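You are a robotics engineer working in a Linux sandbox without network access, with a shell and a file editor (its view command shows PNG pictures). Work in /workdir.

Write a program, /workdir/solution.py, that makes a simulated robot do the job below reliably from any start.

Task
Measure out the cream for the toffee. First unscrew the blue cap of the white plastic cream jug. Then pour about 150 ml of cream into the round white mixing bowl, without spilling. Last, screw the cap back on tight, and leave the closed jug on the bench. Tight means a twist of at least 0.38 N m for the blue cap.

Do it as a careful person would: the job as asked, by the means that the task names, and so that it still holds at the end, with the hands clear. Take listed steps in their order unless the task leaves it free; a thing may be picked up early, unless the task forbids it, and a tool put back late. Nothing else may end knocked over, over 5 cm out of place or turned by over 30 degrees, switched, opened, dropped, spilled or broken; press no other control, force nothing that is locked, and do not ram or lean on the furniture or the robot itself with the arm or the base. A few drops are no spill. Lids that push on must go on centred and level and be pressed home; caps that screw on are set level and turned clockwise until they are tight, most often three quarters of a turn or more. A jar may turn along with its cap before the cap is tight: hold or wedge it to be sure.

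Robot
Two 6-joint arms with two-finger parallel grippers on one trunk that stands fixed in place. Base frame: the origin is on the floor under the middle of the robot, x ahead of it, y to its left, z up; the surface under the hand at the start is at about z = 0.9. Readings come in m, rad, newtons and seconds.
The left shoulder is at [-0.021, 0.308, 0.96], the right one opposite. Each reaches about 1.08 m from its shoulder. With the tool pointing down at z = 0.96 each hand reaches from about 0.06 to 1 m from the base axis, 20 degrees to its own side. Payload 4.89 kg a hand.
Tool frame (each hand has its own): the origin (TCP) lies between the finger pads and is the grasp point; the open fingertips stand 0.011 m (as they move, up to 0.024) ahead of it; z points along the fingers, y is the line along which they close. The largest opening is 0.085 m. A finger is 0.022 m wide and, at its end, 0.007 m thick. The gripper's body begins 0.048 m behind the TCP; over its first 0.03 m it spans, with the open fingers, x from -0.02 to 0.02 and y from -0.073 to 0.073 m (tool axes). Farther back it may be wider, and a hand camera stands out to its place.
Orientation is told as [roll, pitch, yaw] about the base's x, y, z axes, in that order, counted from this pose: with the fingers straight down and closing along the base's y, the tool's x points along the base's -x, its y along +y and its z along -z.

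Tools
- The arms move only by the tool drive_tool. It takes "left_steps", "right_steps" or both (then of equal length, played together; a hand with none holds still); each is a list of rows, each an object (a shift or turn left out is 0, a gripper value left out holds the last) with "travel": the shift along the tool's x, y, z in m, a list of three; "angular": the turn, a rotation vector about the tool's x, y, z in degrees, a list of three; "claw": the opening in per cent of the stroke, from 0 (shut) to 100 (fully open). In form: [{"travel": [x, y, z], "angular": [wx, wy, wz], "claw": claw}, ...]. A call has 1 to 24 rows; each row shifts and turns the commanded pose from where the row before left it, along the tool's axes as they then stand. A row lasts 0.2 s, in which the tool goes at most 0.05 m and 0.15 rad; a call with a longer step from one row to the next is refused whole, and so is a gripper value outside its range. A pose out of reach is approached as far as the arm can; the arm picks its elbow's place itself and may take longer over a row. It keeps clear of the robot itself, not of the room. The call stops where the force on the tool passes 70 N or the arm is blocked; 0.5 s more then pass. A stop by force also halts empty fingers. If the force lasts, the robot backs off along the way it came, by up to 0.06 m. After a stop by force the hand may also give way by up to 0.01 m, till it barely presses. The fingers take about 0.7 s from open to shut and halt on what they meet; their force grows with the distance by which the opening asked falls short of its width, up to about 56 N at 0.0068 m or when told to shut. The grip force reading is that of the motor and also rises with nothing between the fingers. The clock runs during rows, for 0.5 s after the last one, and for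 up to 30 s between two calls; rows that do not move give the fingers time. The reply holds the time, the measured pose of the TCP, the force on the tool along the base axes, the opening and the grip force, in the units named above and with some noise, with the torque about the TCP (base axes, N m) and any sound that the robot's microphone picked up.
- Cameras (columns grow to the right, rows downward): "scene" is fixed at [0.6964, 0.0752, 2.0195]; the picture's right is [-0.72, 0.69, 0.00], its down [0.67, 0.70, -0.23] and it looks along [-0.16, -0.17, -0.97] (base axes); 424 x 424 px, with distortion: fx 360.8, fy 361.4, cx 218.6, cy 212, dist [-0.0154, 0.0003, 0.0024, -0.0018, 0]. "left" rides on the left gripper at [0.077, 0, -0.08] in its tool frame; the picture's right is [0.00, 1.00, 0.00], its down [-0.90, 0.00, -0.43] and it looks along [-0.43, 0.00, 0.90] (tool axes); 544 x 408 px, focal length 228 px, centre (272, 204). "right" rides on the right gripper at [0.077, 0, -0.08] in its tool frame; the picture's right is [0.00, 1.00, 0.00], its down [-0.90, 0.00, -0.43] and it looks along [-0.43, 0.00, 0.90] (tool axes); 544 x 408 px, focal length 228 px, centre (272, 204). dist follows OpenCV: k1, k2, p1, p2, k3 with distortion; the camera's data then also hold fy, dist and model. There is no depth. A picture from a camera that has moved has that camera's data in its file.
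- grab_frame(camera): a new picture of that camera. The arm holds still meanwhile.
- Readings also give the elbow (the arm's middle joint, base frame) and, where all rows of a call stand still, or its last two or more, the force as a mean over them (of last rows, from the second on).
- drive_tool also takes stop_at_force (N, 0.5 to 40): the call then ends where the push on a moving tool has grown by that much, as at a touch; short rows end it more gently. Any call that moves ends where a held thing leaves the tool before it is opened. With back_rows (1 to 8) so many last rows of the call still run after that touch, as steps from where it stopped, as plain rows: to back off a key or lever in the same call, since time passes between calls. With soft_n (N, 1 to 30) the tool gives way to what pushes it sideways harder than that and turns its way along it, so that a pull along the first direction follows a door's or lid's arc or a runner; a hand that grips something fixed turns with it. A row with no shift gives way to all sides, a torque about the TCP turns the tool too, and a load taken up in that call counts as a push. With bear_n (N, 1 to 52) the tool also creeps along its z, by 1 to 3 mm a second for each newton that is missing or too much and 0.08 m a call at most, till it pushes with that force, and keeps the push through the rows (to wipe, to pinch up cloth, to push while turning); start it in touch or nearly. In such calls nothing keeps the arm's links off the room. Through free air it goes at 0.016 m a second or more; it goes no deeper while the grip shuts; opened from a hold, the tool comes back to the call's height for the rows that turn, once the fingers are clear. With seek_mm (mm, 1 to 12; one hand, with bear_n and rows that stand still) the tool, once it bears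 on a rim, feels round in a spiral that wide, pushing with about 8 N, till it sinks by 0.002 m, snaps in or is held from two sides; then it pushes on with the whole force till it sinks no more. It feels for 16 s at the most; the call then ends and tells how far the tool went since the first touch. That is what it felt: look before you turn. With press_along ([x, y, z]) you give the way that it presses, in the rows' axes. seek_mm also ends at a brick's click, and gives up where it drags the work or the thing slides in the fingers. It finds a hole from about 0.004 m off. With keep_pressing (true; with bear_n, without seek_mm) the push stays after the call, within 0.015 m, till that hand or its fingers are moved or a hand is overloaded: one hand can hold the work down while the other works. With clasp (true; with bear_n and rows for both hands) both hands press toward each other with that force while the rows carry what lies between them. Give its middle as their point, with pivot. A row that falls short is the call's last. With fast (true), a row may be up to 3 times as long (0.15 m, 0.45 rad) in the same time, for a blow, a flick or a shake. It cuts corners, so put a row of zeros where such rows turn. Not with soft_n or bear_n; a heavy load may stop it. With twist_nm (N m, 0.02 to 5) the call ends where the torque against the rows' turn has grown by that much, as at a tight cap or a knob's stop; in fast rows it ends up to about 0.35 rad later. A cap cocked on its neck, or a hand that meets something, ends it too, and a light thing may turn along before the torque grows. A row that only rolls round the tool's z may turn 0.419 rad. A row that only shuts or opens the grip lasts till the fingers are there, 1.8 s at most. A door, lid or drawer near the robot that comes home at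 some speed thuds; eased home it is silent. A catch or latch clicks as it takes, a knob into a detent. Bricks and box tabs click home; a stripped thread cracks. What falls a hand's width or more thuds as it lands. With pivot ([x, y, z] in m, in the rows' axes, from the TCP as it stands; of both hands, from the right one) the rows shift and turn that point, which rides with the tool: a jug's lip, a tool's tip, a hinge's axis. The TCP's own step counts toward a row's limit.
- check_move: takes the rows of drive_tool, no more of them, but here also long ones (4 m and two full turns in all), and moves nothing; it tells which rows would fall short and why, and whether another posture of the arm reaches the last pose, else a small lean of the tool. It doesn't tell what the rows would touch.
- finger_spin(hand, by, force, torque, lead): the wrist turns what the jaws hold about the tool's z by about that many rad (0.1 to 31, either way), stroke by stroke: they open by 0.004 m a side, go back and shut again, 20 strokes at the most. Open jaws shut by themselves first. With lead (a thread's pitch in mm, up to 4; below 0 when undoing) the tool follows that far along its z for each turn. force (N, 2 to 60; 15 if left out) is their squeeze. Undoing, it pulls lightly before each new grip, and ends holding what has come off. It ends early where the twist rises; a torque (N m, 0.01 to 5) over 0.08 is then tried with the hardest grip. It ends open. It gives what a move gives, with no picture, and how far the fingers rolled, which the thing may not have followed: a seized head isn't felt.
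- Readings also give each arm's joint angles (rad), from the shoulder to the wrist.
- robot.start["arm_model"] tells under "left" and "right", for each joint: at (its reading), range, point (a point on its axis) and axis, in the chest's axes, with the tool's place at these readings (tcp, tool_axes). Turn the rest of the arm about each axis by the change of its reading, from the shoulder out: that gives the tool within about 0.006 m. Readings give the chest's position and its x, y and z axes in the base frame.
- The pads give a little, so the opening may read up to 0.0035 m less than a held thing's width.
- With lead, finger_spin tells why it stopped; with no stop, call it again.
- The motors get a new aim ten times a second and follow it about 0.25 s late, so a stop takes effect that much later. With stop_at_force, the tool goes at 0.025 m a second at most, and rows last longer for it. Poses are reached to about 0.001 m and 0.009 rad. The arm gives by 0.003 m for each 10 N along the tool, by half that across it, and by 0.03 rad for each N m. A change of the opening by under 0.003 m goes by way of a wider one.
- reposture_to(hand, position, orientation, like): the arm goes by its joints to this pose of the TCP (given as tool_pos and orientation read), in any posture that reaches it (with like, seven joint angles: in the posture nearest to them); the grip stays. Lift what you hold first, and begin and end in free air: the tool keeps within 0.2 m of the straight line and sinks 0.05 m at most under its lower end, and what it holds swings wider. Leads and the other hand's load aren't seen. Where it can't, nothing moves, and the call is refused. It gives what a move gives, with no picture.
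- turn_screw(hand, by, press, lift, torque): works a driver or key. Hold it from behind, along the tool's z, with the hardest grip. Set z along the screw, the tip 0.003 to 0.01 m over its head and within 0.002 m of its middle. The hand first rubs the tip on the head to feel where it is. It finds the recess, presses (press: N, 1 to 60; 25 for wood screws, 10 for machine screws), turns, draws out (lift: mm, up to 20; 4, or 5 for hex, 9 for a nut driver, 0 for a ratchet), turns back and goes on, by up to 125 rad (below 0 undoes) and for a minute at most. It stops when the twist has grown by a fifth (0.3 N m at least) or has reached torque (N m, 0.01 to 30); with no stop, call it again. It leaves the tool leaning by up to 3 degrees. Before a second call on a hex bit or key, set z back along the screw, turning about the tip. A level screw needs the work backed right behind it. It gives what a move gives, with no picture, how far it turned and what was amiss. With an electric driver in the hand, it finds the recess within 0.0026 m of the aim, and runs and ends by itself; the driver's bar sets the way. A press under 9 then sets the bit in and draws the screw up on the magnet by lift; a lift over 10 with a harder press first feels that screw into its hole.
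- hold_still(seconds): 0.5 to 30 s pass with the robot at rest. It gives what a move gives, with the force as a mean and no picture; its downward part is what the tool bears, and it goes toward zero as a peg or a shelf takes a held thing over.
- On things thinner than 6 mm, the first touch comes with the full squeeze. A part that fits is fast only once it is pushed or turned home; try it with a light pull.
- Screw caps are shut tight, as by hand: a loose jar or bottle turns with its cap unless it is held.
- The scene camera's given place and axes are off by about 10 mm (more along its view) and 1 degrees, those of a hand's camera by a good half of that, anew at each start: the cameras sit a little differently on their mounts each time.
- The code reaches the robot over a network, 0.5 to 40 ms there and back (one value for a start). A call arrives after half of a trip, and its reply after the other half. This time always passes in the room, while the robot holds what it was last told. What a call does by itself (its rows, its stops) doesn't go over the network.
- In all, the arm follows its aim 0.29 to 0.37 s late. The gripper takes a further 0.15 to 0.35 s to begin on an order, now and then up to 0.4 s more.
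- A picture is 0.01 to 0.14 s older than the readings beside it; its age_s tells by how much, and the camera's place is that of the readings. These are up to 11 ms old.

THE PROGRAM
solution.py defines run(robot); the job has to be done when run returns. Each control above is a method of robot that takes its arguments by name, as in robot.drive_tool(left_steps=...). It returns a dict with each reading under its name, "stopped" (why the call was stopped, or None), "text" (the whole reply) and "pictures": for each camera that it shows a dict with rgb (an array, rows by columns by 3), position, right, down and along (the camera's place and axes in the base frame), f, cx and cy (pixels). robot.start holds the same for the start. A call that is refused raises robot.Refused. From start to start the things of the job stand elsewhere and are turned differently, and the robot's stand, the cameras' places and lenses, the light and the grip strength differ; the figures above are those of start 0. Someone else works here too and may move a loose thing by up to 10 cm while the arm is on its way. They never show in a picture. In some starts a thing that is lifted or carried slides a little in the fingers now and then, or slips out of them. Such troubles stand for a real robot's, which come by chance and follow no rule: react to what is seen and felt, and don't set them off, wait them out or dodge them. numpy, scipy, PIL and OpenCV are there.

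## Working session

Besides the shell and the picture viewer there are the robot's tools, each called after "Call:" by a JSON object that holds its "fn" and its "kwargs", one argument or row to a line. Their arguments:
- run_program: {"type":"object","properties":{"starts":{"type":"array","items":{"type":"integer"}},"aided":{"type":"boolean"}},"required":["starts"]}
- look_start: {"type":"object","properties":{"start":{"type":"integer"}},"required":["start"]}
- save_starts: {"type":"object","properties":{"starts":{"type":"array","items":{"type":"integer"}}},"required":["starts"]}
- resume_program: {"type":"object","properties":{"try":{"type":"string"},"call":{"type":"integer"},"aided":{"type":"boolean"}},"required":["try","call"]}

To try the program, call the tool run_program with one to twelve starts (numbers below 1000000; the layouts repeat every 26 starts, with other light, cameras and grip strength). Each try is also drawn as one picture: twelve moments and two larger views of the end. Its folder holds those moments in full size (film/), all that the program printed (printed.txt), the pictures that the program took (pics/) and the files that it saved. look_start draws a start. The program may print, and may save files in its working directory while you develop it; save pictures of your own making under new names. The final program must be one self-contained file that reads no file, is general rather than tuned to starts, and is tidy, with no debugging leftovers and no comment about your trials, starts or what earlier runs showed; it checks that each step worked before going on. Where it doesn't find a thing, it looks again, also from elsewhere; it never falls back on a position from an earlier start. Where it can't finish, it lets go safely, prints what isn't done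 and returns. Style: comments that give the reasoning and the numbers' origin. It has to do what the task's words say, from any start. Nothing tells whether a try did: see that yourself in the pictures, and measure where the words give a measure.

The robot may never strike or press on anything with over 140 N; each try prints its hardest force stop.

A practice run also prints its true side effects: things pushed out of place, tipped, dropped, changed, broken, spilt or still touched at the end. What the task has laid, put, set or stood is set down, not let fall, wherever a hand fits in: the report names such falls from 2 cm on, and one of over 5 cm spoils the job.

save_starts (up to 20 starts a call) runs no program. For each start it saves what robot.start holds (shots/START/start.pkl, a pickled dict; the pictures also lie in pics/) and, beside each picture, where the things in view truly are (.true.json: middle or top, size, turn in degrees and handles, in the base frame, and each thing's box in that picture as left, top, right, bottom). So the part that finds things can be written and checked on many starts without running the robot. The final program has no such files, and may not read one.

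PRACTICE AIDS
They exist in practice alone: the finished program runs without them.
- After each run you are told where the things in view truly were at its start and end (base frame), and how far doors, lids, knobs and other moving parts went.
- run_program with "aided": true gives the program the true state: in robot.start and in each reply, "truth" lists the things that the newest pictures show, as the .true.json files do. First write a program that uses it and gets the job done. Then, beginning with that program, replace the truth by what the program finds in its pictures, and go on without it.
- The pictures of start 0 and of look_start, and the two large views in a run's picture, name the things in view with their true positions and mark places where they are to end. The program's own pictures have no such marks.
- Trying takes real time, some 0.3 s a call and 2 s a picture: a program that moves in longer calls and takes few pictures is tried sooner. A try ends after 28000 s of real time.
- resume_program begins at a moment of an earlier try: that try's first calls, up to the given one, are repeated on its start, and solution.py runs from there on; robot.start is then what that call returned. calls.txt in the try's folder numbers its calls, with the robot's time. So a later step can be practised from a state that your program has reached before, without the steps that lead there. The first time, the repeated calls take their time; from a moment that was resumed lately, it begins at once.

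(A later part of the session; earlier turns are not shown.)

```bash
cat /tmp/rand0.txt | cut -c1-330; cat /tmp/open0.txt | cut -c1-330; cut -c1-330 /tmp/true.txt
```

```text
0 [ 0.03 -0.44] -165 ok [('r', (0.2), [135, 20, 140]), ('l', (1.5), [120, 35, 70])] [(0.031, 'l', 'move', 'reach', 935), (0.031, 'r', 'travel', 'hover', 962)] [array([-0.17, -0.39,  0.36])] 2.7s
1 [-0.25 -0.24] 149 ok [('r', (0.0), [240, 0, -174]), ('l', (0.8), [270, 20, -174])] [(0.031, 'l', 'move', 'reach', 935), (0.031, 'r', 'travel', 'hover', 962)] [array([-0.17, -0.39,  0.36])] 1.7s
2 [ 0.01 -0.27] 16 ok [('r', (0.0), [30, 0, -41]), ('l', (0.7), [300, 20, -41])] [(0.031, 'l', 'move', 'reach', 935), (0.031, 'r', 'travel', 'hover', 962)] [array([-0.17, -0.39,  0.36])] 2.1s
3 [ 0.16 -0.24] -179 ok [('r', (2.0), [165, 65, 0]), ('l', (2.5), [195, 65, 0]), ('r', (0.1), [75, 0, 154]), ('l', (1.4), [105, 20, 77])] [(0.012, 'r', 'move', 'carry_jug', 923), (0.013, 'r', 'carry_jug', 'hold_jug', 982)] [array([-0.17, -0.39,  0.36])] 2.8s
4 [ 0.13 -0.53] 83 ok [('r', (2.8), [225, 50, -54]), ('l', (3.0), [225, 65, -54]), ('r', (0.0), [240, 0, -54]), ('l', (0.6), [0, 0, -54])] [(-0.004, 'r', 'carry_jug', 'hold_jug', 982), (-0.003, 'r', 'move', 'carry_jug', 923)] [array([-0.17, -0.36,  0.36])] 3.2s
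5 [-0.18 -0.22] 15 ok [('r', (0.0), [0, 0, -40]), ('l', (0.7), [300, 20, -40])] [(0.031, 'l', 'move', 'reach', 935), (0.031, 'r', 'travel', 'hover', 962)] [array([-0.17, -0.36,  0.36])] 2.5s
6 [-0.13 -0.38] -170 ok [('r', (0.0), [135, 0, 145]), ('l', (0.7), [60, 20, 145])] [(0.031, 'l', 'move', 'reach', 935), (0.031, 'r', 'travel', 'hover', 962)] [array([-0.17, -0.36,  0.36])] 2.5s
7 [-0.2  -0.29] 53 ok [('r', (0.0), [300, 0, -78]), ('l', (0.5), [225, 0, -78])] [(0.031, 'l', 'move', 'reach', 935), (0.031, 'r', 'travel', 'hover', 962)] [array([-0.17, -0.36,  0.36])] 2.3s
8 [ 0.02 -0.4 ] 179 ok [('r', (0.0), [135, 0, 156]), ('l', (1.5), [135, 35, 78])] [(0.029, 'r', 'carry_jug', 'hold_jug', 982), (0.031, 'l', 'move', 'reach', 935)] [array([-0.17, -0.39,  0.36])] 2.3s
9 [ 0.18 -0.29] 54 ok [('r', (1.0), [300, 65, -79]), ('l', (1.8), [330, 65, -40])] [(0.007, 'r', 'carry_jug', 'hold_jug', 982), (0.007, 'r', 'move', 'carry_jug', 923)] [array([-0.17, -0.36,  0.36])] 3.8s
10 [ 0.05 -0.4 ] -131 ok [('r', (0.2), [105, 20, 106]), ('l', (1.0), [45, 50, 106])] [(0.024, 'r', 'carry_jug', 'hold_jug', 982), (0.024, 'r', 'move', 'carry_jug', 923)] [array([-0.17, -0.39,  0.36])] 3.0s
11 [ 0.06 -0.35] -68 ok [('r', (0.5), [30, 50, 43]), ('l', (0.8), [30, 35, 43])] [(-0.002, 'r', 'travel', 'carry_jug', 915), (0.024, 'r', 'travel', 'hover', 962)] [array([-0.26, -0.3 ,  0.36])] 4.8s
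12 [-0.04 -0.21] 156 ok [('r', (0.0), [180, 0, 179]), ('l', (1.5), [150, 20, 89])] [(0.022, 'r', 'travel', 'carry_jug', 915), (0.031, 'l', 'move', 'reach', 935)] [array([-0.17, -0.36,  0.36])] 2.8s
13 [-0.1  -0.33] -64 ok [('r', (0.0), [60, 0, 39]), ('l', (0.7), [15, 20, 39])] [(0.031, 'l', 'move', 'reach', 935), (0.031, 'r', 'travel', 'hover', 962)] [array([-0.17, -0.39,  0.36])] 2.4s
14 [ 0.01 -0.41] -39 ok [('r', (0.0), [0, 0, 14]), ('l', (1.0), [345, 50, 14])] [(0.031, 'l', 'move', 'reach', 935), (0.031, 'r', 'travel', 'hover', 962)] [array([-0.17, -0.39,  0.36])] 2.2s
15 [ 0.14 -0.46] 44 ok [('r', (0.9), [270, 65, -35]), ('l', (3.0), [270, 65, -69]), ('r', (0.0), [240, 0, -35]), ('l', (0.7), [300, 20, -35])] [(0.012, 'r', 'carry_jug', 'hold_jug', 982), (0.013, 'r', 'move', 'carry_jug', 923)] [array([-0.17, -0.36,  0.36])] 3.3s
16 [-0.22 -0.23] 103 ok [('r', (0.0), [255, 0, -128]), ('l', (0.5), [195, 0, -128])] [(0.031, 'l', 'move', 'reach', 935), (0.031, 'r', 'travel', 'hover', 962)] [array([-0.17, -0.36,  0.36])] 1.8s
17 [-0.15 -0.22] -159 ok [('r', (0.0), [165, 0, 134]), ('l', (0.7), [60, 20, 134])] [(0.031, 'l', 'move', 'reach', 935), (0.031, 'r', 'travel', 'hover', 962)] [array([-0.17, -0.39,  0.36])] 2.3s
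18 [-0.11 -0.48] -18 ok [('r', (0.2), [330, 20, -7]), ('l', (1.0), [315, 50, -7])] [(0.031, 'l', 'move', 'reach', 935), (0.031, 'r', 'travel', 'hover', 962)] [array([-0.17, -0.39,  0.36])] 2.7s
19 [ 0.1  -0.45] -161 ok [('r', (1.1), [120, 50, 68]), ('l', (1.6), [120, 50, 68]), ('r', (0.1), [60, 0, 68]), ('l', (0.7), [45, 20, 68])] [(0.023, 'r', 'move', 'carry_jug', 923), (0.027, 'r', 'carry_jug', 'hold_jug', 982)] [array([-0.17, -0.39,  0.36])] 2.5s
20 [-0.08 -0.47] -147 ok [('r', (0.2), [105, 20, 122]), ('l', (1.0), [45, 50, 122])] [(0.031, 'l', 'move', 'reach', 935), (0.031, 'r', 'travel', 'hover', 962)] [array([-0.17, -0.39,  0.36])] 2.0s
21 [ 0.   -0.43] 62 ok [('r', (0.2), [270, 20, -87]), ('l', (1.0), [270, 50, -87])] [(0.031, 'l', 'move', 'reach', 935), (0.031, 'r', 'travel', 'hover', 962)] [array([-0.17, -0.39,  0.36])] 2.3s
22 [-0.17 -0.19] -49 ok [('r', (0.0), [30, 0, 24]), ('l', (0.7), [15, 20, 24])] [(0.031, 'l', 'move', 'reach', 935), (0.031, 'r', 'travel', 'hover', 962)] [array([-0.17, -0.39,  0.36])] 2.0s
23 [-0.21 -0.31] 154 ok [('r', (0.0), [240, 0, -179]), ('l', (0.5), [180, 0, -179])] [(0.031, 'l', 'move', 'reach', 935), (0.031, 'r', 'travel', 'hover', 962)] [array([-0.17, -0.36,  0.36])] 2.7s
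24 [-0.06 -0.19] 0 ok [('r', (0.0), [0, 0, -25]), ('l', (0.7), [315, 20, -25])] [(0.031, 'l', 'move', 'reach', 935), (0.031, 'r', 'travel', 'hover', 962)] [array([-0.17, -0.39,  0.36])] 1.9s
25 [-0.07 -0.31] 178 ok [('r', (0.0), [180, 0, 157]), ('l', (1.4), [120, 20, 78])] [(0.031, 'l', 'move', 'reach', 935), (0.031, 'r', 'travel', 'hover', 962)] [array([-0.17, -0.39,  0.36])] 2.1s
0 [-0.02 -0.35] -165 TROUBLE the jug could not be brought to the work spot [('l', (2.1), [180, 35, 0]), ('l', (1.9), [180, 20, 0]), ('l', (1.9), [180, 20, 0]), ('l', (1.9), [180, 20, 0]), ('l', (1.9), [180, 20, 0])] [(0.042, 'r', 'travel', 'wait_near', 572), (0.053, 'l', 'move', 'carry_jug', 930)] [] 1.3s
1 [-0.25 -0.22] 149 TROUBLE the jug could not be brought to the work spot [('l', (1.5), [180, 20, -87]), ('l', (1.4), [180, 20, 0]), ('l', (1.4), [180, 20, 0]), ('l', (1.4), [180, 20, 0]), ('l', (1.4), [180, 20, 0])] [(0.082, 'r', 'travel', 'wait_near', 572), (0.087, 'l', 'carry_jug', 'hold_jug', 982)] [] 1.0s
2 [-0.03 -0.24] 16 ok [('l', (0.7), [0, 20, -41])] [(0.031, 'l', 'move', 'reach', 935), (0.031, 'r', 'travel', 'hover', 962)] [array([-0.17, -0.39,  0.36])] 1.6s
3 [ 0.1  -0.22] -179 TROUBLE the jug could not be brought to the work spot [('l', (2.3), [180, 50, 0]), ('l', (2.1), [180, 20, 0]), ('l', (2.0), [180, 20, 0]), ('l', (2.0), [180, 20, 0]), ('l', (2.0), [180, 20, 0])] [(0.036, 'l', 'move', 'carry_jug', 923), (0.037, 'l', 'carry_jug', 'hold_jug', 982)] [] 1.1s
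4 [ 0.07 -0.41] 83 TROUBLE there is no room to take hold of the jug [('l', (1007.7), [180, 50, 0])] [(0.105, 'l', 'travel', 'wait_near', 572)] [] 0.1s
5 [-0.19 -0.2 ] 15 ok [('l', (0.7), [0, 20, -40])] [(0.031, 'l', 'move', 'reach', 935), (0.031, 'r', 'travel', 'hover', 962)] [array([-0.17, -0.36,  0.36])] 1.8s
6 [-0.15 -0.31] -170 ok [('l', (0.6), [0, 0, 145])] [(0.031, 'l', 'move', 'reach', 935), (0.031, 'r', 'travel', 'hover', 962)] [array([-0.17, -0.36,  0.36])] 1.7s
7 [-0.21 -0.25] 53 ok [('l', (0.6), [0, 0, -78])] [(0.031, 'l', 'move', 'reach', 935), (0.031, 'r', 'travel', 'hover', 962)] [array([-0.17, -0.36,  0.36])] 1.8s
8 [-0.03 -0.32] 179 TROUBLE the jug could not be brought to the work spot [('l', (2.1), [180, 20, 0]), ('l', (2.0), [180, 20, 0]), ('l', (2.0), [180, 20, 0]), ('l', (2.0), [180, 20, 0]), ('l', (2.0), [180, 20, 0])] [(0.055, 'l', 'move', 'carry_jug', 930), (0.055, 'l', 'move', 'carry_jug', 930)] [] 0.8s
9 [ 0.11 -0.25] 54 TROUBLE there is no room to take hold of the jug [('l', (1103.6), [0, 0, -79])] [(0.105, 'l', 'travel', 'wait_near', 572)] [] 0.1s
10 [ 0.   -0.32] -131 TROUBLE there is no room to take hold of the jug [('l', (1103.6), [180, 0, 106])] [(0.105, 'l', 'travel', 'wait_near', 572)] [] 0.1s
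11 [ 0.01 -0.29] -68 ok [('l', (0.7), [0, 20, 43])] [(0.011, 'r', 'travel', 'wait_near', 572), (0.024, 'r', 'travel', 'hover', 962)] [array([-0.26, -0.3 ,  0.36])] 3.2s
12 [-0.08 -0.2 ] 156 TROUBLE the jug could not be brought to the work spot [('l', (2.3), [180, 20, 0]), ('l', (2.2), [180, 20, 0]), ('l', (2.2), [180, 20, 0]), ('l', (2.2), [180, 20, 0]), ('l', (2.2), [180, 20, 0])] [(0.024, 'r', 'travel', 'wait_near', 572), (0.063, 'l', 'move', 'reach', 935)] [] 1.0s
13 [-0.12 -0.28] -64 ok [('l', (0.7), [0, 20, 39])] [(0.031, 'l', 'move', 'reach', 935), (0.031, 'r', 'travel', 'hover', 962)] [array([-0.17, -0.39,  0.36])] 1.4s
14 [-0.03 -0.34] -39 ok [('l', (0.8), [0, 35, 14])] [(0.031, 'l', 'move', 'reach', 935), (0.031, 'r', 'travel', 'hover', 962)] [array([-0.17, -0.39,  0.36])] 1.4s
15 [ 0.08 -0.36] 44 TROUBLE there is no room to take hold of the jug [('l', (1103.6), [0, 0, -69])] [(0.105, 'l', 'travel', 'wait_near', 572)] [] 0.1s
16 [-0.23 -0.21] 103 ok [('l', (0.5), [180, 0, -128])] [(0.031, 'l', 'move', 'reach', 935), (0.031, 'r', 'travel', 'hover', 962)] [array([-0.17, -0.36,  0.36])] 1.4s
17 [-0.17 -0.2 ] -159 ok [('l', (0.8), [0, 20, 134])] [(0.031, 'l', 'move', 'reach', 935), (0.031, 'r', 'travel', 'hover', 962)] [array([-0.17, -0.39,  0.36])] 1.8s
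18 [-0.13 -0.38] -18 ok [('l', (0.8), [0, 35, -7])] [(0.031, 'l', 'move', 'reach', 935), (0.031, 'r', 'travel', 'hover', 962)] [array([-0.17, -0.39,  0.36])] 1.9s
19 [ 0.04 -0.36] -161 TROUBLE the jug could not be brought to the work spot [('l', (2.3), [180, 65, 0]), ('l', (1.9), [180, 20, 0]), ('l', (1.9), [180, 20, 0]), ('l', (1.9), [180, 20, 0]), ('l', (1.9), [180, 20, 0])] [(0.022, 'l', 'travel', 'carry_jug', 915), (0.043, 'l', 'travel', 'carry_jug', 915)] [] 3.6s
20 [-0.11 -0.37] -147 TROUBLE there is no room to take hold of the jug [('l', (1103.6), [180, 0, 122])] [(0.105, 'l', 'travel', 'wait_near', 572)] [] 0.1s
21 [-0.04 -0.35] 62 TROUBLE there is no room to take hold of the jug [('l', (1008.1), [180, 65, 0])] [(0.105, 'l', 'travel', 'wait_near', 572)] [] 0.1s
22 [-0.18 -0.18] -49 ok [('l', (0.7), [0, 20, 24])] [(0.031, 'l', 'move', 'reach', 935), (0.031, 'r', 'travel', 'hover', 962)] [array([-0.17, -0.39,  0.36])] 1.8s
23 [-0.22 -0.26] 154 ok [('l', (0.5), [180, 0, -179])] [(0.031, 'l', 'move', 'reach', 935), (0.031, 'r', 'travel', 'hover', 962)] [array([-0.17, -0.36,  0.36])] 2.0s
24 [-0.09 -0.18] 0 ok [('l', (0.7), [0, 20, -25])] [(0.031, 'l', 'move', 'reach', 935), (0.031, 'r', 'travel', 'hover', 962)] [array([-0.17, -0.39,  0.36])] 1.8s
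25 [-0.1  -0.26] 178 TROUBLE the jug could not be brought to the work spot [('l', (2.1), [180, 20, 0]), ('l', (2.0), [180, 20, 0]), ('l', (2.0), [180, 20, 0]), ('l', (2.0), [180, 20, 0]), ('l', (2.0), [180, 20, 0])] [(0.057, 'l', 'move', 'carry_jug', 930), (0.057, 'l', 'move', 'carry_jug', 930)] [] 1.0s
0 [ 0.1  -0.44] 154 ok [('r', (1.3), [180, 50, -89]), ('l', (1.8), [180, 50, -89]), ('r', (0.1), [240, 0, -90]), ('l', (0.7), [255, 20, -90])] [(0.024, 'r', 'carry_jug', 'hold_jug', 982), (0.025, 'r', 'move', 'carry_jug', 923)] [array([-0.17, -0.39,  0.36])] 3.7s
1 [-0.21 -0.31] -156 ok [('r', (0.0), [150, 0, 131]), ('l', (0.8), [30, 20, 131])] [(0.031, 'l', 'move', 'reach', 935), (0.031, 'r', 'travel', 'hover', 962)] [array([-0.17, -0.39,  0.36])] 2.3s
2 [ 0.08 -0.39] 178 ok [('r', (1.2), [135, 50, 78]), ('l', (1.7), [120, 50, 78]), ('r', (0.0), [105, 0, 78]), ('l', (0.7), [30, 20, 78])] [(0.031, 'l', 'move', 'reach', 935), (0.031, 'r', 'travel', 'hover', 962)] [array([-0.17, -0.39,  0.36])] 2.9s
3 [ 0.1  -0.27] -163 ok [('r', (1.1), [120, 50, 69]), ('l', (2.0), [105, 50, 69]), ('r', (0.1), [75, 0, 69]), ('l', (0.7), [30, 20, 69])] [(0.021, 'r', 'move', 'carry_jug', 923), (0.025, 'r', 'carry_jug', 'hold_jug', 982)] [array([-0.17, -0.39,  0.36])] 2.9s
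4 [-0.02 -0.4 ] 67 ok [('r', (0.2), [255, 20, -92]), ('l', (0.7), [240, 20, -92])] [(0.031, 'l', 'move', 'reach', 935), (0.031, 'r', 'travel', 'hover', 962)] [array([-0.17, -0.36,  0.36])] 2.9s
5 [-0.24 -0.26] 95 ok [('r', (0.0), [255, 0, -120]), ('l', (0.7), [255, 20, -120])] [(0.031, 'l', 'move', 'reach', 935), (0.031, 'r', 'travel', 'hover', 962)] [array([-0.17, -0.36,  0.36])] 3.1s
6 [ 0.07 -0.24] 159 ok [('r', (1.1), [150, 35, 88]), ('l', (1.9), [150, 35, 88]), ('r', (0.0), [135, 0, 88]), ('l', (0.6), [30, 0, 88])] [(0.03, 'r', 'move', 'carry_jug', 923), (0.031, 'l', 'move', 'reach', 935)] [array([-0.17, -0.36,  0.36])] 3.6s
7 [-0.15 -0.31] 156 ok [('r', (0.0), [195, 0, 179]), ('l', (0.6), [150, 0, 179])] [(0.031, 'l', 'move', 'reach', 935), (0.031, 'r', 'travel', 'hover', 962)] [array([-0.17, -0.36,  0.36])] 2.6s
8 [-0.11 -0.2 ] 21 ok [('r', (0.0), [0, 0, -46]), ('l', (0.7), [300, 20, -46])] [(0.031, 'l', 'move', 'reach', 935), (0.031, 'r', 'travel', 'hover', 962)] [array([-0.17, -0.39,  0.36])] 2.7s
9 [-0.05 -0.44] 44 ok [('r', (0.2), [285, 20, -69]), ('l', (0.7), [255, 20, -69])] [(0.031, 'l', 'move', 'reach', 935), (0.031, 'r', 'travel', 'hover', 962)] [array([-0.17, -0.36,  0.36])] 3.6s
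10 [ 0.03 -0.39] 109 ok [('r', (0.2), [240, 20, -134]), ('l', (1.4), [255, 50, -134])] [(0.031, 'l', 'move', 'reach', 935), (0.031, 'r', 'travel', 'hover', 962)] [array([-0.17, -0.39,  0.36])] 3.4s
11 [-0.21 -0.46] 41 ok [('r', (0.6), [285, 35, -33]), ('l', (0.6), [195, 0, -66])] [(0.001, 'r', 'travel', 'wait_near', 572), (0.024, 'r', 'travel', 'hover', 962)] [array([-0.26, -0.3 ,  0.36])] 4.4s
12 [-0.13 -0.38] -81 ok [('r', (0.0), [75, 0, 56]), ('l', (0.7), [30, 20, 56])] [(0.023, 'r', 'travel', 'carry_jug', 915), (0.031, 'l', 'move', 'reach', 935)] [array([-0.17, -0.36,  0.36])] 3.4s
13 [-0.03 -0.43] 39 ok [('r', (0.2), [285, 20, -64]), ('l', (0.9), [270, 35, -64])] [(0.031, 'l', 'move', 'reach', 935), (0.031, 'r', 'travel', 'hover', 962)] [array([-0.17, -0.39,  0.36])] 3.3s
14 [ 0.02 -0.22] -49 ok [('r', (0.0), [0, 0, 24]), ('l', (0.7), [15, 20, 24])] [(0.031, 'l', 'move', 'reach', 935), (0.031, 'r', 'travel', 'hover', 962)] [array([-0.17, -0.39,  0.36])] 2.6s
15 [ 0.08 -0.29] -66 ok [('r', (0.5), [30, 50, 41]), ('l', (1.0), [0, 50, 41])] [(0.031, 'l', 'move', 'reach', 935), (0.031, 'r', 'travel', 'hover', 962)] [array([-0.17, -0.36,  0.36])] 2.8s
16 [-0.13 -0.29] -123 ok [('r', (0.0), [105, 0, 98]), ('l', (0.5), [45, 0, 98])] [(0.031, 'l', 'move', 'reach', 935), (0.031, 'r', 'travel', 'hover', 962)] [array([-0.17, -0.36,  0.36])] 2.5s
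17 [-0.19 -0.38] -17 ok [('r', (0.0), [15, 0, -8]), ('l', (0.7), [315, 20, -8])] [(0.031, 'l', 'move', 'reach', 935), (0.031, 'r', 'travel', 'hover', 962)] [array([-0.17, -0.39,  0.36])] 3.1s
18 [-0.21 -0.38] 10 ok [('r', (0.0), [0, 0, -35]), ('l', (0.7), [285, 20, -35])] [(0.031, 'l', 'move', 'reach', 935), (0.031, 'r', 'travel', 'hover', 962)] [array([-0.17, -0.39,  0.36])] 2.4s
19 [-0.21 -0.42] 1 ok [('r', (0.2), [0, 0, -26]), ('l', (0.7), [300, 20, -26])] [(0.028, 'r', 'move', 'carry_jug', 923), (0.028, 'r', 'move', 'reach', 934)] [array([-0.17, -0.39,  0.36])] 3.3s
20 [ 0.02 -0.28] 14 ok [('r', (0.2), [330, 20, -39]), ('l', (0.7), [300, 20, -39])] [(0.031, 'l', 'move', 'reach', 935), (0.031, 'r', 'travel', 'hover', 962)] [array([-0.17, -0.39,  0.36])] 2.6s
21 [-0.06 -0.48] -20 ok [('r', (0.2), [330, 20, -5]), ('l', (0.9), [330, 35, -5])] [(0.03, 'r', 'move', 'carry_jug', 923), (0.03, 'r', 'move', 'reach', 935)] [array([-0.17, -0.39,  0.36])] 3.0s
22 [-0.12 -0.27] 11 ok [('r', (0.0), [0, 0, -36]), ('l', (0.7), [300, 20, -36])] [(0.031, 'l', 'move', 'reach', 935), (0.031, 'r', 'travel', 'hover', 962)] [array([-0.17, -0.39,  0.36])] 2.5s
23 [-0.07 -0.42] 163 ok [('r', (0.2), [165, 20, 172]), ('l', (1.5), [150, 20, 86])] [(0.03, 'r', 'carry_jug', 'hold_jug', 982), (0.031, 'l', 'move', 'reach', 935)] [array([-0.17, -0.36,  0.36])] 3.0s
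24 [-0.04 -0.41] 105 ok [('r', (0.0), [225, 0, -130]), ('l', (1.4), [210, 35, -65])] [(0.031, 'l', 'move', 'reach', 935), (0.031, 'r', 'travel', 'hover', 962)] [array([-0.17, -0.39,  0.36])] 2.2s
25 [-0.19 -0.25] -106 ok [('r', (0.0), [120, 0, 81]), ('l', (0.7), [45, 20, 81])] [(0.031, 'l', 'move', 'reach', 935), (0.031, 'r', 'travel', 'hover', 962)] [array([-0.17, -0.39,  0.36])] 2.3s
```

```bash
cd /workdir; grep -v "weigh" runs/019_start1025/printed.txt | cut -c1-220; grep weigh runs/019_start1025/printed.txt | tail -12
```

```text
[0]     true cream jug [0.492, -0.178, 1.024] 41.000 0
[0]     true blue cap [0.484, -0.185, 1.144] 41.000 0
[0] mount left [0.0021 0.0054 0.0084] 0.630
[0]     true cream jug [0.492, -0.178, 1.024] 41.000 0
[0]     true blue cap [0.484, -0.185, 1.144] 41.000 0
[0] mount right [ 0.0042 -0.0051 -0.0018] 0.562
[0]     true cream jug [0.492, -0.178, 1.024] 41.000 0
[0]     true blue cap [0.484, -0.185, 1.144] 41.000 0
[7]     true cream jug [0.492, -0.178, 1.024] 41.000 0
[7]     true blue cap [0.484, -0.185, 1.144] 41.000 0
[7]     true cream jug [0.492, -0.178, 1.024] 41.000 0
[7]     true blue cap [0.484, -0.185, 1.144] 41.000 0
[7] bowl [0.685 0.278 1.107] [0.704 0.304 1.107] 0.805
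[7]     true cream jug [0.492, -0.178, 1.024] 41.000 0
[7]     true blue cap [0.484, -0.185, 1.144] 41.000 0
[7] spot_cap [(array([ 0.4799, -0.1838,  1.144 ]), np.float64(0.015))]
[7] spot_jug [ 0.4804 -0.1868  0.9   ] 0.768 0.767 [0.7669]
[7] plan right 0.698 0.030 [270.   35.  -34.5]
[7] plan left 0.563 0.090 [195.   0. -69.]
[15]     true cream jug [0.492, -0.178, 1.024] 41.000 0
[15]     true blue cap [0.484, -0.185, 1.144] 41.000 0
[15] spot_cap [(array([ 0.4828, -0.1845,  1.1436]), np.float64(0.015))]
[15] check_jug [ 0.4828 -0.1845  1.1436] [ 0.4818 -0.187   0.9   ] 41.000 0.684 was [ 0.4804 -0.1868  0.9   ] 44.000
[32] set_down 10.190 [-0.1464 -0.1464  0.    ]
[34]   STOP drive_tool stopped in row 11 (left hand): the force on the tool changed by as much as was asked; the commanded pose now l 
[49]     true cream jug [0.574, -0.027, 1.024] -28.000 0
[49]     true blue cap [0.564, -0.022, 1.144] -28.000 0
[49] spot_cap [(array([ 0.5626, -0.0221,  1.1433]), np.float64(0.031))]
[49] check_jug [ 0.5626 -0.0221  1.1433] [ 0.5616 -0.0221  0.9   ] -27.000 0.702 was [ 0.5652 -0.0216  0.9   ] -28.000
[57]     true cream jug [0.574, -0.027, 1.024] -28.000 0
[57]     true blue cap [0.564, -0.022, 1.144] -28.000 0
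[57] spot_cap [(array([ 0.5627, -0.0221,  1.1432]), np.float64(0.033))]
[57] check_jug [ 0.5627 -0.0221  1.1432] [ 0.5622 -0.0201  0.9   ] -30.000 0.675 was [ 0.5626 -0.0221  0.9   ] -27.000
[64]     true cream jug [0.574, -0.028, 1.024] -29.000 0
[64]     true blue cap [0.564, -0.023, 1.144] -29.000 0
[64] spot_cap [(array([ 0.5626, -0.0232,  1.1434]), np.float64(0.027))]
[64] check_jug [ 0.5626 -0.0232  1.1434] [ 0.5606 -0.0257  0.9   ] -26.000 0.559 was [ 0.5627 -0.0221  0.9   ] -30.000
[64]     true cream jug [0.574, -0.028, 1.024] -29.000 0
[64]     true blue cap [0.564, -0.023, 1.144] -29.000 0
[64] measure_cap [ 0.5632 -0.022   1.1405] [0. 0. 0.] 0.020
[92]   STOP finger_spin it has come off its thread and is still held -5.061
[100]     true cream jug [0.573, -0.028, 1.024] -29.000 0
[100]     true blue cap [0.456, 0.006, 1.252] 151.000 1
[100] check_bowl scene [0.683 0.279 1.107] 0.825
[124] pour plan 0.003 [0.6665 0.1801 1.1773]
[129]     true cream jug [0.67, 0.128, 1.153] -12.000 62
[129]     true blue cap [0.456, 0.006, 1.252] 151.000 1
[129] check_bowl scene [0.688 0.281 1.107] 0.877
[271] set_down 8.677 [-2.0634  2.476   0.    ]
[276]   STOP drive_tool stopped in row 13 (left hand): the force on the tool changed by as much as was asked; the commanded pose now l 
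[283]     true cream jug [0.57, -0.026, 1.024] -32.000 0
[283]     true blue cap [0.563, -0.025, 1.221] 150.000 1
[283] check_jug [ 0.5626 -0.0232  0.9   ] [ 0.5586 -0.0202  0.9   ] -32.000 0.701 was [ 0.5626 -0.0232  0.9   ] -26.000
[286]     true cream jug [0.57, -0.026, 1.024] -32.000 0
[286]     true blue cap [0.563, -0.025, 1.221] 150.000 1
[286] check_jug [ 0.5586 -0.0202  0.9   ] [ 0.5586 -0.0197  0.9   ] -33.000 0.672 was [ 0.5586 -0.0202  0.9   ] -32.000
[293]     true cream jug [0.57, -0.027, 1.024] -32.000 0
[293]     true blue cap [0.562, -0.025, 1.221] 150.000 1
[293] check_jug [ 0.5586 -0.0197  0.9   ] [ 0.5586 -0.0207  0.9   ] -33.000 0.567 was [ 0.5586 -0.0197  0.9   ] -33.000
[293]     true cream jug [0.57, -0.027, 1.024] -32.000 0
[293]     true blue cap [0.562, -0.025, 1.221] 150.000 1
[293] measure_cap [ 0.5622 -0.0255  1.2178] [ 0.0407 -0.0175  0.    ] 0.020
[298]   STOP drive_tool stopped in row 10 (right hand): the force on the tool changed by as much as was asked; the commanded pose now  
[298] touch [-0.0011 -0.0003  0.0109]
[301]   STOP drive_tool stopped in row 3 (right hand): it sank and bears again, or is held from two sides; the commanded pose is now t 
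[301] seek [-0.0011 -0.0003  0.0051]
screw_on: the cap did not find the neck
[313]     true cream jug [0.57, -0.026, 1.024] -32.000 0
[313]     true blue cap [0.326, -0.093, 1.312] 86.000 18
[313] spot_jug [ 0.554  -0.0145  0.9   ] -0.524 0.506 [0.3134 0.3422 0.3649 0.3658 0.5056]
[346]     true cream jug [0.57, -0.026, 1.024] -32.000 0
[346]     true blue cap [0.555, -0.015, 1.222] 150.000 1
[346] check_jug [ 0.554  -0.0145  0.9   ] [ 0.5585 -0.0215  0.9   ] -31.000 0.701 was [ 0.554  -0.0145  0.9   ] -30.000
[355]     true cream jug [0.57, -0.026, 1.024] -32.000 0
[355]     true blue cap [0.555, -0.016, 1.222] 150.000 1
[355] check_jug [ 0.5585 -0.0215  0.9   ] [ 0.559 -0.021  0.9  ] -32.000 0.684 was [ 0.5585 -0.0215  0.9   ] -31.000
[362]     true cream jug [0.57, -0.027, 1.024] -32.000 0
[362]     true blue cap [0.555, -0.016, 1.222] 150.000 1
[362] check_jug [ 0.559 -0.021  0.9  ] [ 0.559 -0.021  0.9  ] -33.000 0.582 was [ 0.559 -0.021  0.9  ] -32.000
[362]     true cream jug [0.57, -0.027, 1.024] -32.000 0
[362]     true blue cap [0.555, -0.016, 1.222] 150.000 1
[362] measure_cap [ 0.5545 -0.0164  1.2191] [ 0.0507 -0.0211  0.    ] 0.020
[369]   STOP drive_tool stopped in row 18 (right hand): the force on the tool changed by as much as was asked; the commanded pose now  
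[369] touch [ 0.0012 -0.0007 -0.0037]
[373]     true cream jug [0.569, -0.027, 1.024] -32.000 0
[373]     true blue cap [0.56, -0.021, 1.147] 150.000 0
[373] spot_cap [(array([ 0.5596, -0.0204,  1.1441]), np.float64(0.021))]
[373] check_jug [ 0.5596 -0.0204  1.1441] [ 0.5591 -0.0199  0.9   ] -33.000 0.583 was [ 0.559 -0.021  0.9  ] -33.000
[406]   STOP finger_spin the twist at the wrist rose to the torque asked for 4.590
[415]     true cream jug [0.568, -0.026, 1.024] -33.000 0
[415]     true blue cap [0.559, -0.02, 1.144] -122.000 0
[415] spot_cap [(array([ 0.5571, -0.0206,  1.1435]), np.float64(0.023))]
[415] check_jug [ 0.5571 -0.0206  1.1435] [ 0.5571 -0.0186  0.9   ] -35.000 0.569 was [ 0.5596 -0.0204  0.9   ] -33.000
[415]     true cream jug [0.568, -0.026, 1.024] -33.000 0
[415]     true blue cap [0.559, -0.02, 1.144] -122.000 0
[415] measure_cap [ 0.5575 -0.0194  1.1409] [0. 0. 0.] 0.019
[415] TIGHT 4.590 0.000
[427] END real 1468.185 cpu 63.813
[216] weigh 15 134.314 est 137.686 3.813 surplus [-218.267  -204.6328] lag 6.043 10.308
[218] weigh 2 139.423 est 137.838 3.722 surplus [-218.5974 -204.142 ] lag 6.044 10.308
[222] weigh 2 125.083 est 136.755 3.641 surplus [-168.8157 -149.7989] lag 5.949 10.307
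[225] weigh 2 155.705 est 138.710 4.881 surplus [-116.9844  -92.9072] lag 6.044 10.307
[228] weigh 2 153.748 est 139.818 4.958 surplus [-65.5907 -38.2192] lag 6.184 10.308
[232] weigh 2 127.233 est 139.756 4.315 surplus [-20.3993   1.4933] lag 6.109 10.308
[235] weigh 2 136.422 est 141.759 5.348 surplus [-10.3106   7.4667] lag 6.124 10.308
[238] weigh 2 146.629 est 146.555 7.224 surplus [ 0.025  10.5211] lag 6.182 10.308
[241] weigh 2 145.634 est 146.949 7.063 surplus [-1.9141  6.0234] lag 6.205 10.309
[243] weigh 2 165.937 est 156.818 6.577 surplus [2.0412 7.6557] lag 6.394 10.308
[260] weigh 15 160.791 est 159.834 3.663 surplus [-212.5601 -199.1855] lag 6.479 10.307
Poured 160 ml of cream, by weight.
```

View /workdir/runs/019_start1025/film.png

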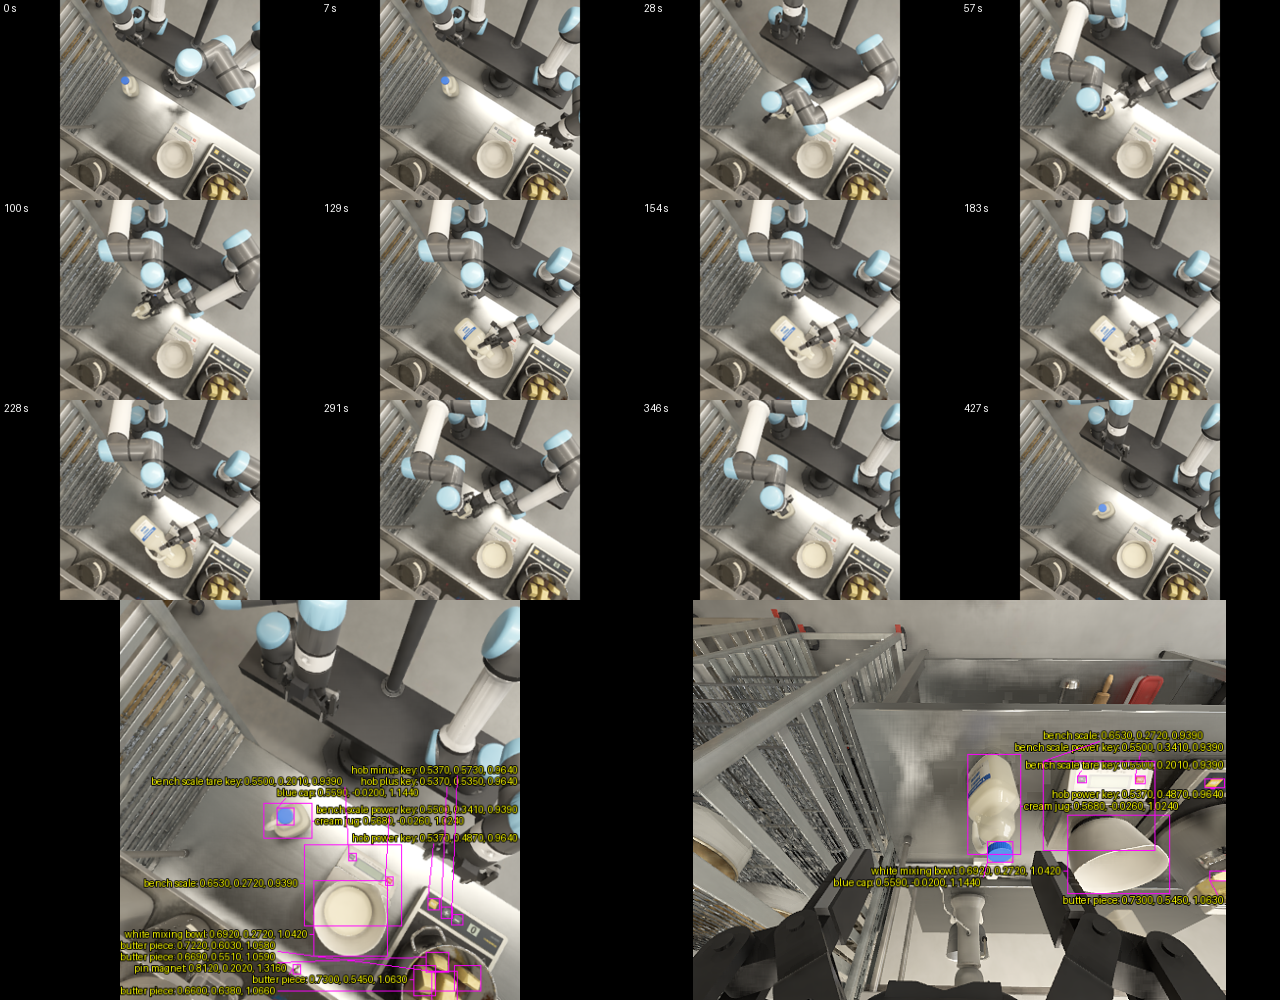

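```bash
cd /workdir; grep -v "weigh" runs/015_start23/printed.txt | cut -c1-200 | head -70; for r in 005 006 007 008 009; do echo == $r; cut -c1-200 runs/${r}_start23/printed.txt | tail -12; done
```

```text
[0]     true cream jug [0.566, -0.24, 1.024] 163.000 0
[0]     true blue cap [0.576, -0.243, 1.144] 163.000 0
[0] mount left [-0.004   0.013   0.0258] 0.514
[0]     true cream jug [0.566, -0.24, 1.024] 163.000 0
[0]     true blue cap [0.576, -0.243, 1.144] 163.000 0
[0] mount right [-0.0051  0.0028 -0.003 ] 0.625
[0]     true cream jug [0.566, -0.24, 1.024] 163.000 0
[0]     true blue cap [0.576, -0.243, 1.144] 163.000 0
[3]     true cream jug [0.566, -0.24, 1.024] 163.000 0
[3]     true blue cap [0.576, -0.243, 1.144] 163.000 0
[3]     true cream jug [0.566, -0.24, 1.024] 163.000 0
[3]     true blue cap [0.576, -0.243, 1.144] 163.000 0
[3] bowl [0.672 0.167 1.107] [0.635 0.178 1.107] 0.944
[3]     true cream jug [0.566, -0.24, 1.024] 163.000 0
[3]     true blue cap [0.576, -0.243, 1.144] 163.000 0
[3] spot_cap [(array([ 0.603 , -0.2415,  1.144 ]), np.float64(0.012))]
[3] spot_jug [ 0.6   -0.243  0.9  ] 2.810 0.580 [0.5802]
[3] plan right 0.212 0.035 [165.  20. 174.]
[3] plan left 1.490 0.083 [150.  20.  87.]
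[8]     true cream jug [0.566, -0.24, 1.024] 163.000 0
[8]     true blue cap [0.576, -0.243, 1.144] 163.000 0
[8] spot_cap [(array([ 0.5744, -0.2426,  1.144 ]), np.float64(0.008))]
[8] check_jug [ 0.5744 -0.2426  1.144 ] [ 0.5744 -0.2436  0.9   ] 165.000 0.734 was [ 0.6   -0.243  0.9  ] 161.000
[40]     true cream jug [0.663, -0.118, 1.024] -17.000 0
[40]     true blue cap [0.653, -0.115, 1.144] -17.000 0
[40] spot_cap []
unscrew: the jug is not where it was
[43]     true cream jug [0.663, -0.118, 1.024] -17.000 0
[43]     true blue cap [0.653, -0.115, 1.144] -17.000 0
[43] spot_cap [(array([ 0.6793, -0.1155,  1.144 ]), np.float64(0.011))]
[43] spot_jug [ 0.6798 -0.116   0.9   ] -0.279 0.765 [0.7653]
[43] plan right 0.050 0.032 [45.  0. -9.]
[43] plan left 0.719 0.072 [330.  20.  -9.]
[47]     true cream jug [0.663, -0.118, 1.024] -17.000 0
[47]     true blue cap [0.653, -0.115, 1.144] -17.000 0
[47] spot_cap [(array([ 0.652 , -0.115 ,  1.1439]), np.float64(0.014))]
[47] check_jug [ 0.652  -0.115   1.1439] [ 0.651 -0.116  0.9  ] -13.000 0.783 was [ 0.6798 -0.116   0.9   ] -16.000
[61] set_down 10.348 [-0.3605 -0.2163  0.    ]
[64]   STOP drive_tool stopped in row 10 (right hand): the force on the tool changed by as much as was asked; the commanded pose now  
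[69]     true cream jug [0.559, -0.137, 1.024] -26.000 0
[69]     true blue cap [0.55, -0.133, 1.144] -26.000 0
[69] spot_cap [(array([ 0.5494, -0.1322,  1.1436]), np.float64(0.024))]
[69] check_jug [ 0.5494 -0.1322  1.1436] [ 0.5489 -0.1337  0.9   ] -24.000 0.713 was [ 0.5508 -0.1327  0.9   ] -22.000
[74]     true cream jug [0.559, -0.137, 1.024] -26.000 0
[74]     true blue cap [0.55, -0.133, 1.144] -26.000 0
[74] spot_cap [(array([ 0.5494, -0.1322,  1.1435]), np.float64(0.024))]
[74] check_jug [ 0.5494 -0.1322  1.1435] [ 0.5499 -0.1317  0.9   ] -26.000 0.711 was [ 0.5494 -0.1322  0.9   ] -24.000
[82]     true cream jug [0.559, -0.137, 1.024] -26.000 0
[82]     true blue cap [0.55, -0.132, 1.144] -26.000 0
[82] spot_cap [(array([ 0.5492, -0.1317,  1.1438]), np.float64(0.02))]
[82] check_jug [ 0.5492 -0.1317  1.1438] [ 0.5507 -0.1302  0.9   ] -27.000 0.572 was [ 0.5494 -0.1322  0.9   ] -26.000
[82]     true cream jug [0.559, -0.137, 1.024] -26.000 0
[82]     true blue cap [0.55, -0.132, 1.144] -26.000 0
[82] measure_cap [ 0.5494 -0.1312  1.1427] [0. 0. 0.] 0.019
[108]   STOP finger_spin it has come off its thread and is still held -4.887
[115]     true cream jug [0.56, -0.136, 1.024] -26.000 0
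[115]     true blue cap [0.502, -0.192, 1.251] 143.000 1
[115] check_bowl scene [0.672 0.167 1.107] 0.944
[138] pour plan 0.003 [0.6545 0.0681 1.1768]
[143]     true cream jug [0.658, 0.015, 1.149] -10.000 62
[143]     true blue cap [0.502, -0.192, 1.251] 143.000 1
[143] check_bowl scene [0.671 0.169 1.107] 0.784
[243] set_down 8.848 [-2.8332  0.9444  0.    ]
[247]   STOP drive_tool stopped in row 12 (left hand): the force on the tool changed by as much as was asked; the commanded pose now l 
[252]     true cream jug [0.558, -0.134, 1.024] -28.000 0
[252]     true blue cap [0.549, -0.131, 1.223] 142.000 0
[252] check_jug [ 0.5492 -0.1317  0.9   ] [ 0.5477 -0.1297  0.9   ] -27.000 0.701 was [ 0.5492 -0.1317  0.9   ] -27.000
[257]     true cream jug [0.558, -0.134, 1.024] -28.000 0
[257]     true blue cap [0.549, -0.131, 1.223] 142.000 0
[257] check_jug [ 0.5477 -0.1297  0.9   ] [ 0.5472 -0.1287  0.9   ] -26.000 0.691 was [ 0.5477 -0.1297  0.9   ] -27.000
== 005
 t 29.3 [0.4223, -0.0799, 1.0756] [-0.002, -1.224, -0.435] F [-0.1, -0.6, 0.4] T [0.0, 0.01, 0.0] w 0.0853 0.0 None
 t 31.1 [0.5244, -0.1301, 1.078] [0.002, -1.218, -0.435] F [-0.1, 0.7, -0.3] T [0.01, -0.01, 0.02] w 0.0853 0.1 None
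gripped t 33.1 [0.5242, -0.1302, 1.0776] [0.005, -1.217, -0.44] F [-0.78, 1.12, 1.02] T [0.03, 0.01, 0.01] w 0.0 38.7 stopped in row 1 (left hand): the held thing left the tool; the commanded pose is 
    TRUE {'name': 'cream jug', 'centre': [0.589, -0.163, 1.024], 'yaw': -18.0, 'tilt': 0, 'foot_top_z': [0.9, 1.148]}
    TRUE {'name': 'blue cap', 'centre': [0.579, -0.16, 1.144], 'yaw': -18.0, 'tilt': 0, 'foot_top_z': [1.137, 1.151]}
 t 34.7 [0.524, -0.1301, 1.0779] [0.005, -1.217, -0.44] F [0.21, -0.09, -0.09] T [-0.04, 0.01, -0.01] w 0.0 39.7 None
 t 36.5 [0.5777, -0.1599, 1.1488] [0.0, 0.002, 1.501] F [-0.5, 0.7, 0.0] T [0.02, 0.0, 0.02] w 0.0849 0.1 None
 t 74.0 [0.5841, -0.1493, 1.1592] [-0.005, 0.01, 2.897] F [0.0, 0.3, 0.7] T [0.0, 0.02, 0.02] w 0.0427 48.0 it has come off its thread and is still held
 t 74.0 [0.5232, -0.1295, 1.0778] [0.005, -1.217, -0.438] F [-0.5, -0.3, 0.2] T [0.04, 0.04, -0.03] w 0.0 39.5 it has come off its thread and is still held
    >> ['fingers rolled: -7.679', 'strokes: 3', 'stopped: it has come off its thread and is still held']
    TRUE {'name': 'cream jug', 'centre': [0.575, -0.142, 1.024], 'yaw': 143.0, 'tilt': 0, 'foot_top_z': [0.9, 1.148]}
    TRUE {'name': 'blue cap', 'centre': [0.584, -0.149, 1.152], 'yaw': 60.0, 'tilt': 0, 'foot_top_z': [1.144, 1.159]}
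== 006
    >> ['fingers rolled: -7.679', 'strokes: 3', 'stopped: it has come off its thread and is still held']
    TRUE {'name': 'cream jug', 'centre': [0.534, -0.131, 1.024], 'yaw': -24.0, 'tilt': 0, 'foot_top_z': [0.9, 1.148]}
    TRUE {'name': 'blue cap', 'centre': [0.524, -0.127, 1.155], 'yaw': 62.0, 'tilt': 0, 'foot_top_z': [1.148, 1.163]}
10 t 93.3 [0.5267, -0.1269, 1.1039] [0.009, -1.224, -0.445] F [0.0, -0.02, -10.37] T [0.0, 0.0, 0.02] w 0.0577 48.7 None
10 t 103.8 [0.5267, -0.1269, 1.1039] [0.008, -1.225, -0.445] F [0.03, 0.04, -10.36] T [0.04, -0.01, -0.01] w 0.0577 48.2 None
2 t 106.3 [0.5267, -0.1269, 1.1039] [0.008, -1.225, -0.445] F [-0.11, -0.02, -10.28] T [0.01, -0.01, -0.04] w 0.0577 48.8 None
2 t 108.8 [0.5267, -0.1269, 1.1039] [0.008, -1.225, -0.445] F [0.01, -0.2, -10.36] T [0.0, -0.01, -0.01] w 0.0577 48.4 None
2 t 111.3 [0.5267, -0.1269, 1.1039] [0.008, -1.225, -0.445] F [0.03, -0.26, -10.36] T [-0.02, -0.02, 0.0] w 0.0577 48.4 None
1 t 112.8 [0.5267, -0.1269, 1.1039] [0.008, -1.225, -0.445] F [0.15, 0.01, -10.44] T [0.03, 0.0, 0.0] w 0.0577 48.4 None
1 t 114.3 [0.5267, -0.1269, 1.1039] [0.008, -1.225, -0.445] F [0.05, -0.3, -10.35] T [-0.01, 0.0, -0.04] w 0.0577 48.8 None
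1 t 115.8 [0.5267, -0.1269, 1.1039] [0.009, -1.225, -0.443] F [0.06, 0.07, -10.24] T [0.02, -0.03, 0.0] w 0.0577 48.7 None
    TRUE {'name': 'cream jug', 'centre': [0.535, -0.131, 1.05], 'yaw': -24.0, 'tilt': 1, 'foot_top_z': [0.925, 1.176]}
== 007
98 233.8 tilt 97.47 0 lip [0.636 0.14  1.187] m -0.01 [0.01, 0.02, -0.01] 0.0
99 238.1 tilt 98.38 0 lip [0.635 0.14  1.188] m 0.03 [-0.01, -0.02, -0.05] 0.0
100 242.4 tilt 99.52 0 lip [0.637 0.14  1.188] m -0.05 [-0.01, 0.0, -0.04] 0.0
 t 254.1 [0.6252, 0.0693, 1.1997] [-1.565, -0.009, 1.047] F [0.03, 0.01, 0.02] T [0.04, 0.0, 0.0] w 0.0 37.3 None
    TRUE {'name': 'cream jug', 'centre': [0.509, -0.01, 1.024], 'yaw': -17.0, 'tilt': 0, 'foot_top_z': [0.9, 1.148]}
    TRUE {'name': 'white mixing bowl', 'centre': [0.642, 0.172, 1.042], 'yaw': 180.0, 'tilt': 0, 'foot_top_z': [0.978, 1.107]}
 t 261.7 [0.5261, -0.1307, 1.124] [0.049, -1.215, -0.464] F [1.4, -4.9, 42.3] T [2.48, 2.27, 0.23] w 0.0 37.8 None
    TRUE {'name': 'cream jug', 'centre': [0.487, -0.043, 1.026], 'yaw': -21.0, 'tilt': 16, 'foot_top_z': [0.89, 1.162]}
STOP stopped in row 7 (left hand): the force on the tool changed by as much as was asked; the commanded pose now lies on the row's line, as far along as the tool got
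 t 263.6 [0.5256, -0.1294, 1.1259] [0.072, -1.201, -0.485] F [0.1, -0.9, 13.8] T [0.82, 0.71, -0.06] w 0.0 37.3 stopped in row 7 (left hand): the force on the tool changed by as much as was asked; the
    TRUE {'name': 'cream jug', 'centre': [0.492, -0.036, 1.028], 'yaw': -23.0, 'tilt': 13, 'foot_top_z': [0.894, 1.163]}
 t 265.1 [0.5254, -0.1302, 1.1256] [0.071, -1.206, -0.487] F [0.88, -0.88, 13.47] T [0.87, 0.75, -0.05] w 0.0 37.6 None
== 008
64 149.0 tilt 64.0 59 -25.0 c [ 0.008  0.004 -0.057] [0.86, -0.38, 0.0] 0.0573 46.1
64 151.5 tilt 64.0 59 -25.0 c [ 0.008  0.004 -0.057] [0.88, -0.42, 0.0] 0.0573 46.3
67 152.7 tilt 67.1 62 -25.0 c [ 0.008  0.003 -0.057] [0.83, -0.39, 0.02] 0.0578 45.9
67 155.2 tilt 67.1 62 -25.0 c [ 0.009  0.004 -0.056] [0.92, -0.41, -0.02] 0.0572 46.2
70 156.2 tilt 70.0 65 -24.0 c [ 0.009  0.004 -0.057] [0.94, -0.47, -0.01] 0.0572 45.9
70 158.7 tilt 70.0 65 -24.0 c [ 0.009  0.004 -0.057] [0.91, -0.42, 0.04] 0.0572 46.2
73 159.7 tilt 72.9 68 -25.0 c [ 0.009  0.003 -0.057] [0.93, -0.44, 0.01] 0.0572 46.5
73 162.2 tilt 73.0 68 -25.0 c [ 0.008  0.003 -0.057] [0.9, -0.46, -0.01] 0.0572 46.9
76 163.2 tilt 75.9 71 -24.0 c [ 0.009  0.004 -0.056] [0.95, -0.47, 0.0] 0.0572 45.9
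76 165.7 tilt 75.9 71 -24.0 c [ 0.009  0.004 -0.056] [0.94, -0.46, -0.02] 0.0572 46.7
79 166.7 tilt 79.0 74 -24.0 c [ 0.009  0.003 -0.057] [0.94, -0.41, -0.01] 0.0572 46.2
79 169.2 tilt 79.0 74 -24.0 c [ 0.009  0.004 -0.057] [0.91, -0.45, -0.01] 0.0572 46.4
== 009
35 t 119.6 [0.5693, -0.0771, 1.1477] [-1.112, -0.883, 0.742] F [-0.3, 1.1, -11.1] T [0.62, -0.16, -0.03] w 0.0575 48.0 None
62 t 122.0 [0.6122, 0.0041, 1.1745] [-1.393, -0.457, 1.014] F [0.3, -0.2, -10.2] T [0.89, -0.16, 0.02] w 0.0575 46.0 None
    TRUE {'name': 'cream jug', 'centre': [0.612, -0.045, 1.145], 'yaw': -10.0, 'tilt': 57, 'foot_top_z': [1.039, 1.251]}
0.33 t 123.4 [0.6165, 0.0266, 1.1787] [-1.422, -0.389, 1.016] F [-0.1, -0.5, -10.0] T [0.93, -0.14, -0.07] w 0.0571 46.3 None
    TRUE {'name': 'cream jug', 'centre': [0.616, -0.025, 1.153], 'yaw': -10.0, 'tilt': 61, 'foot_top_z': [1.053, 1.253]}
    >> ["left joints allow a turn about the tool's z of: [4.189, -1.745]"]
STOP stopped in row 3 (left hand): the held thing left the tool; the commanded pose is now the measured one
0.66 t 125.2 [0.6215, 0.049, 1.1793] [-1.457, -0.319, 1.033] F [-0.8, 0.5, -0.8] T [0.0, 0.0, -0.01] w 0.0003 40.0 stopped in row 3 (left hand): the held thing left the tool; the commanded pose is now
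    TRUE {'name': 'cream jug', 'centre': [0.478, -0.001, 1.024], 'yaw': -49.0, 'tilt': 0, 'foot_top_z': [0.9, 1.148]}
    >> ["left joints allow a turn about the tool's z of: [4.189, -1.745]", 'stopped in row 3 (left hand): the held thing left the tool; the commanded pose is now the measured one']
```

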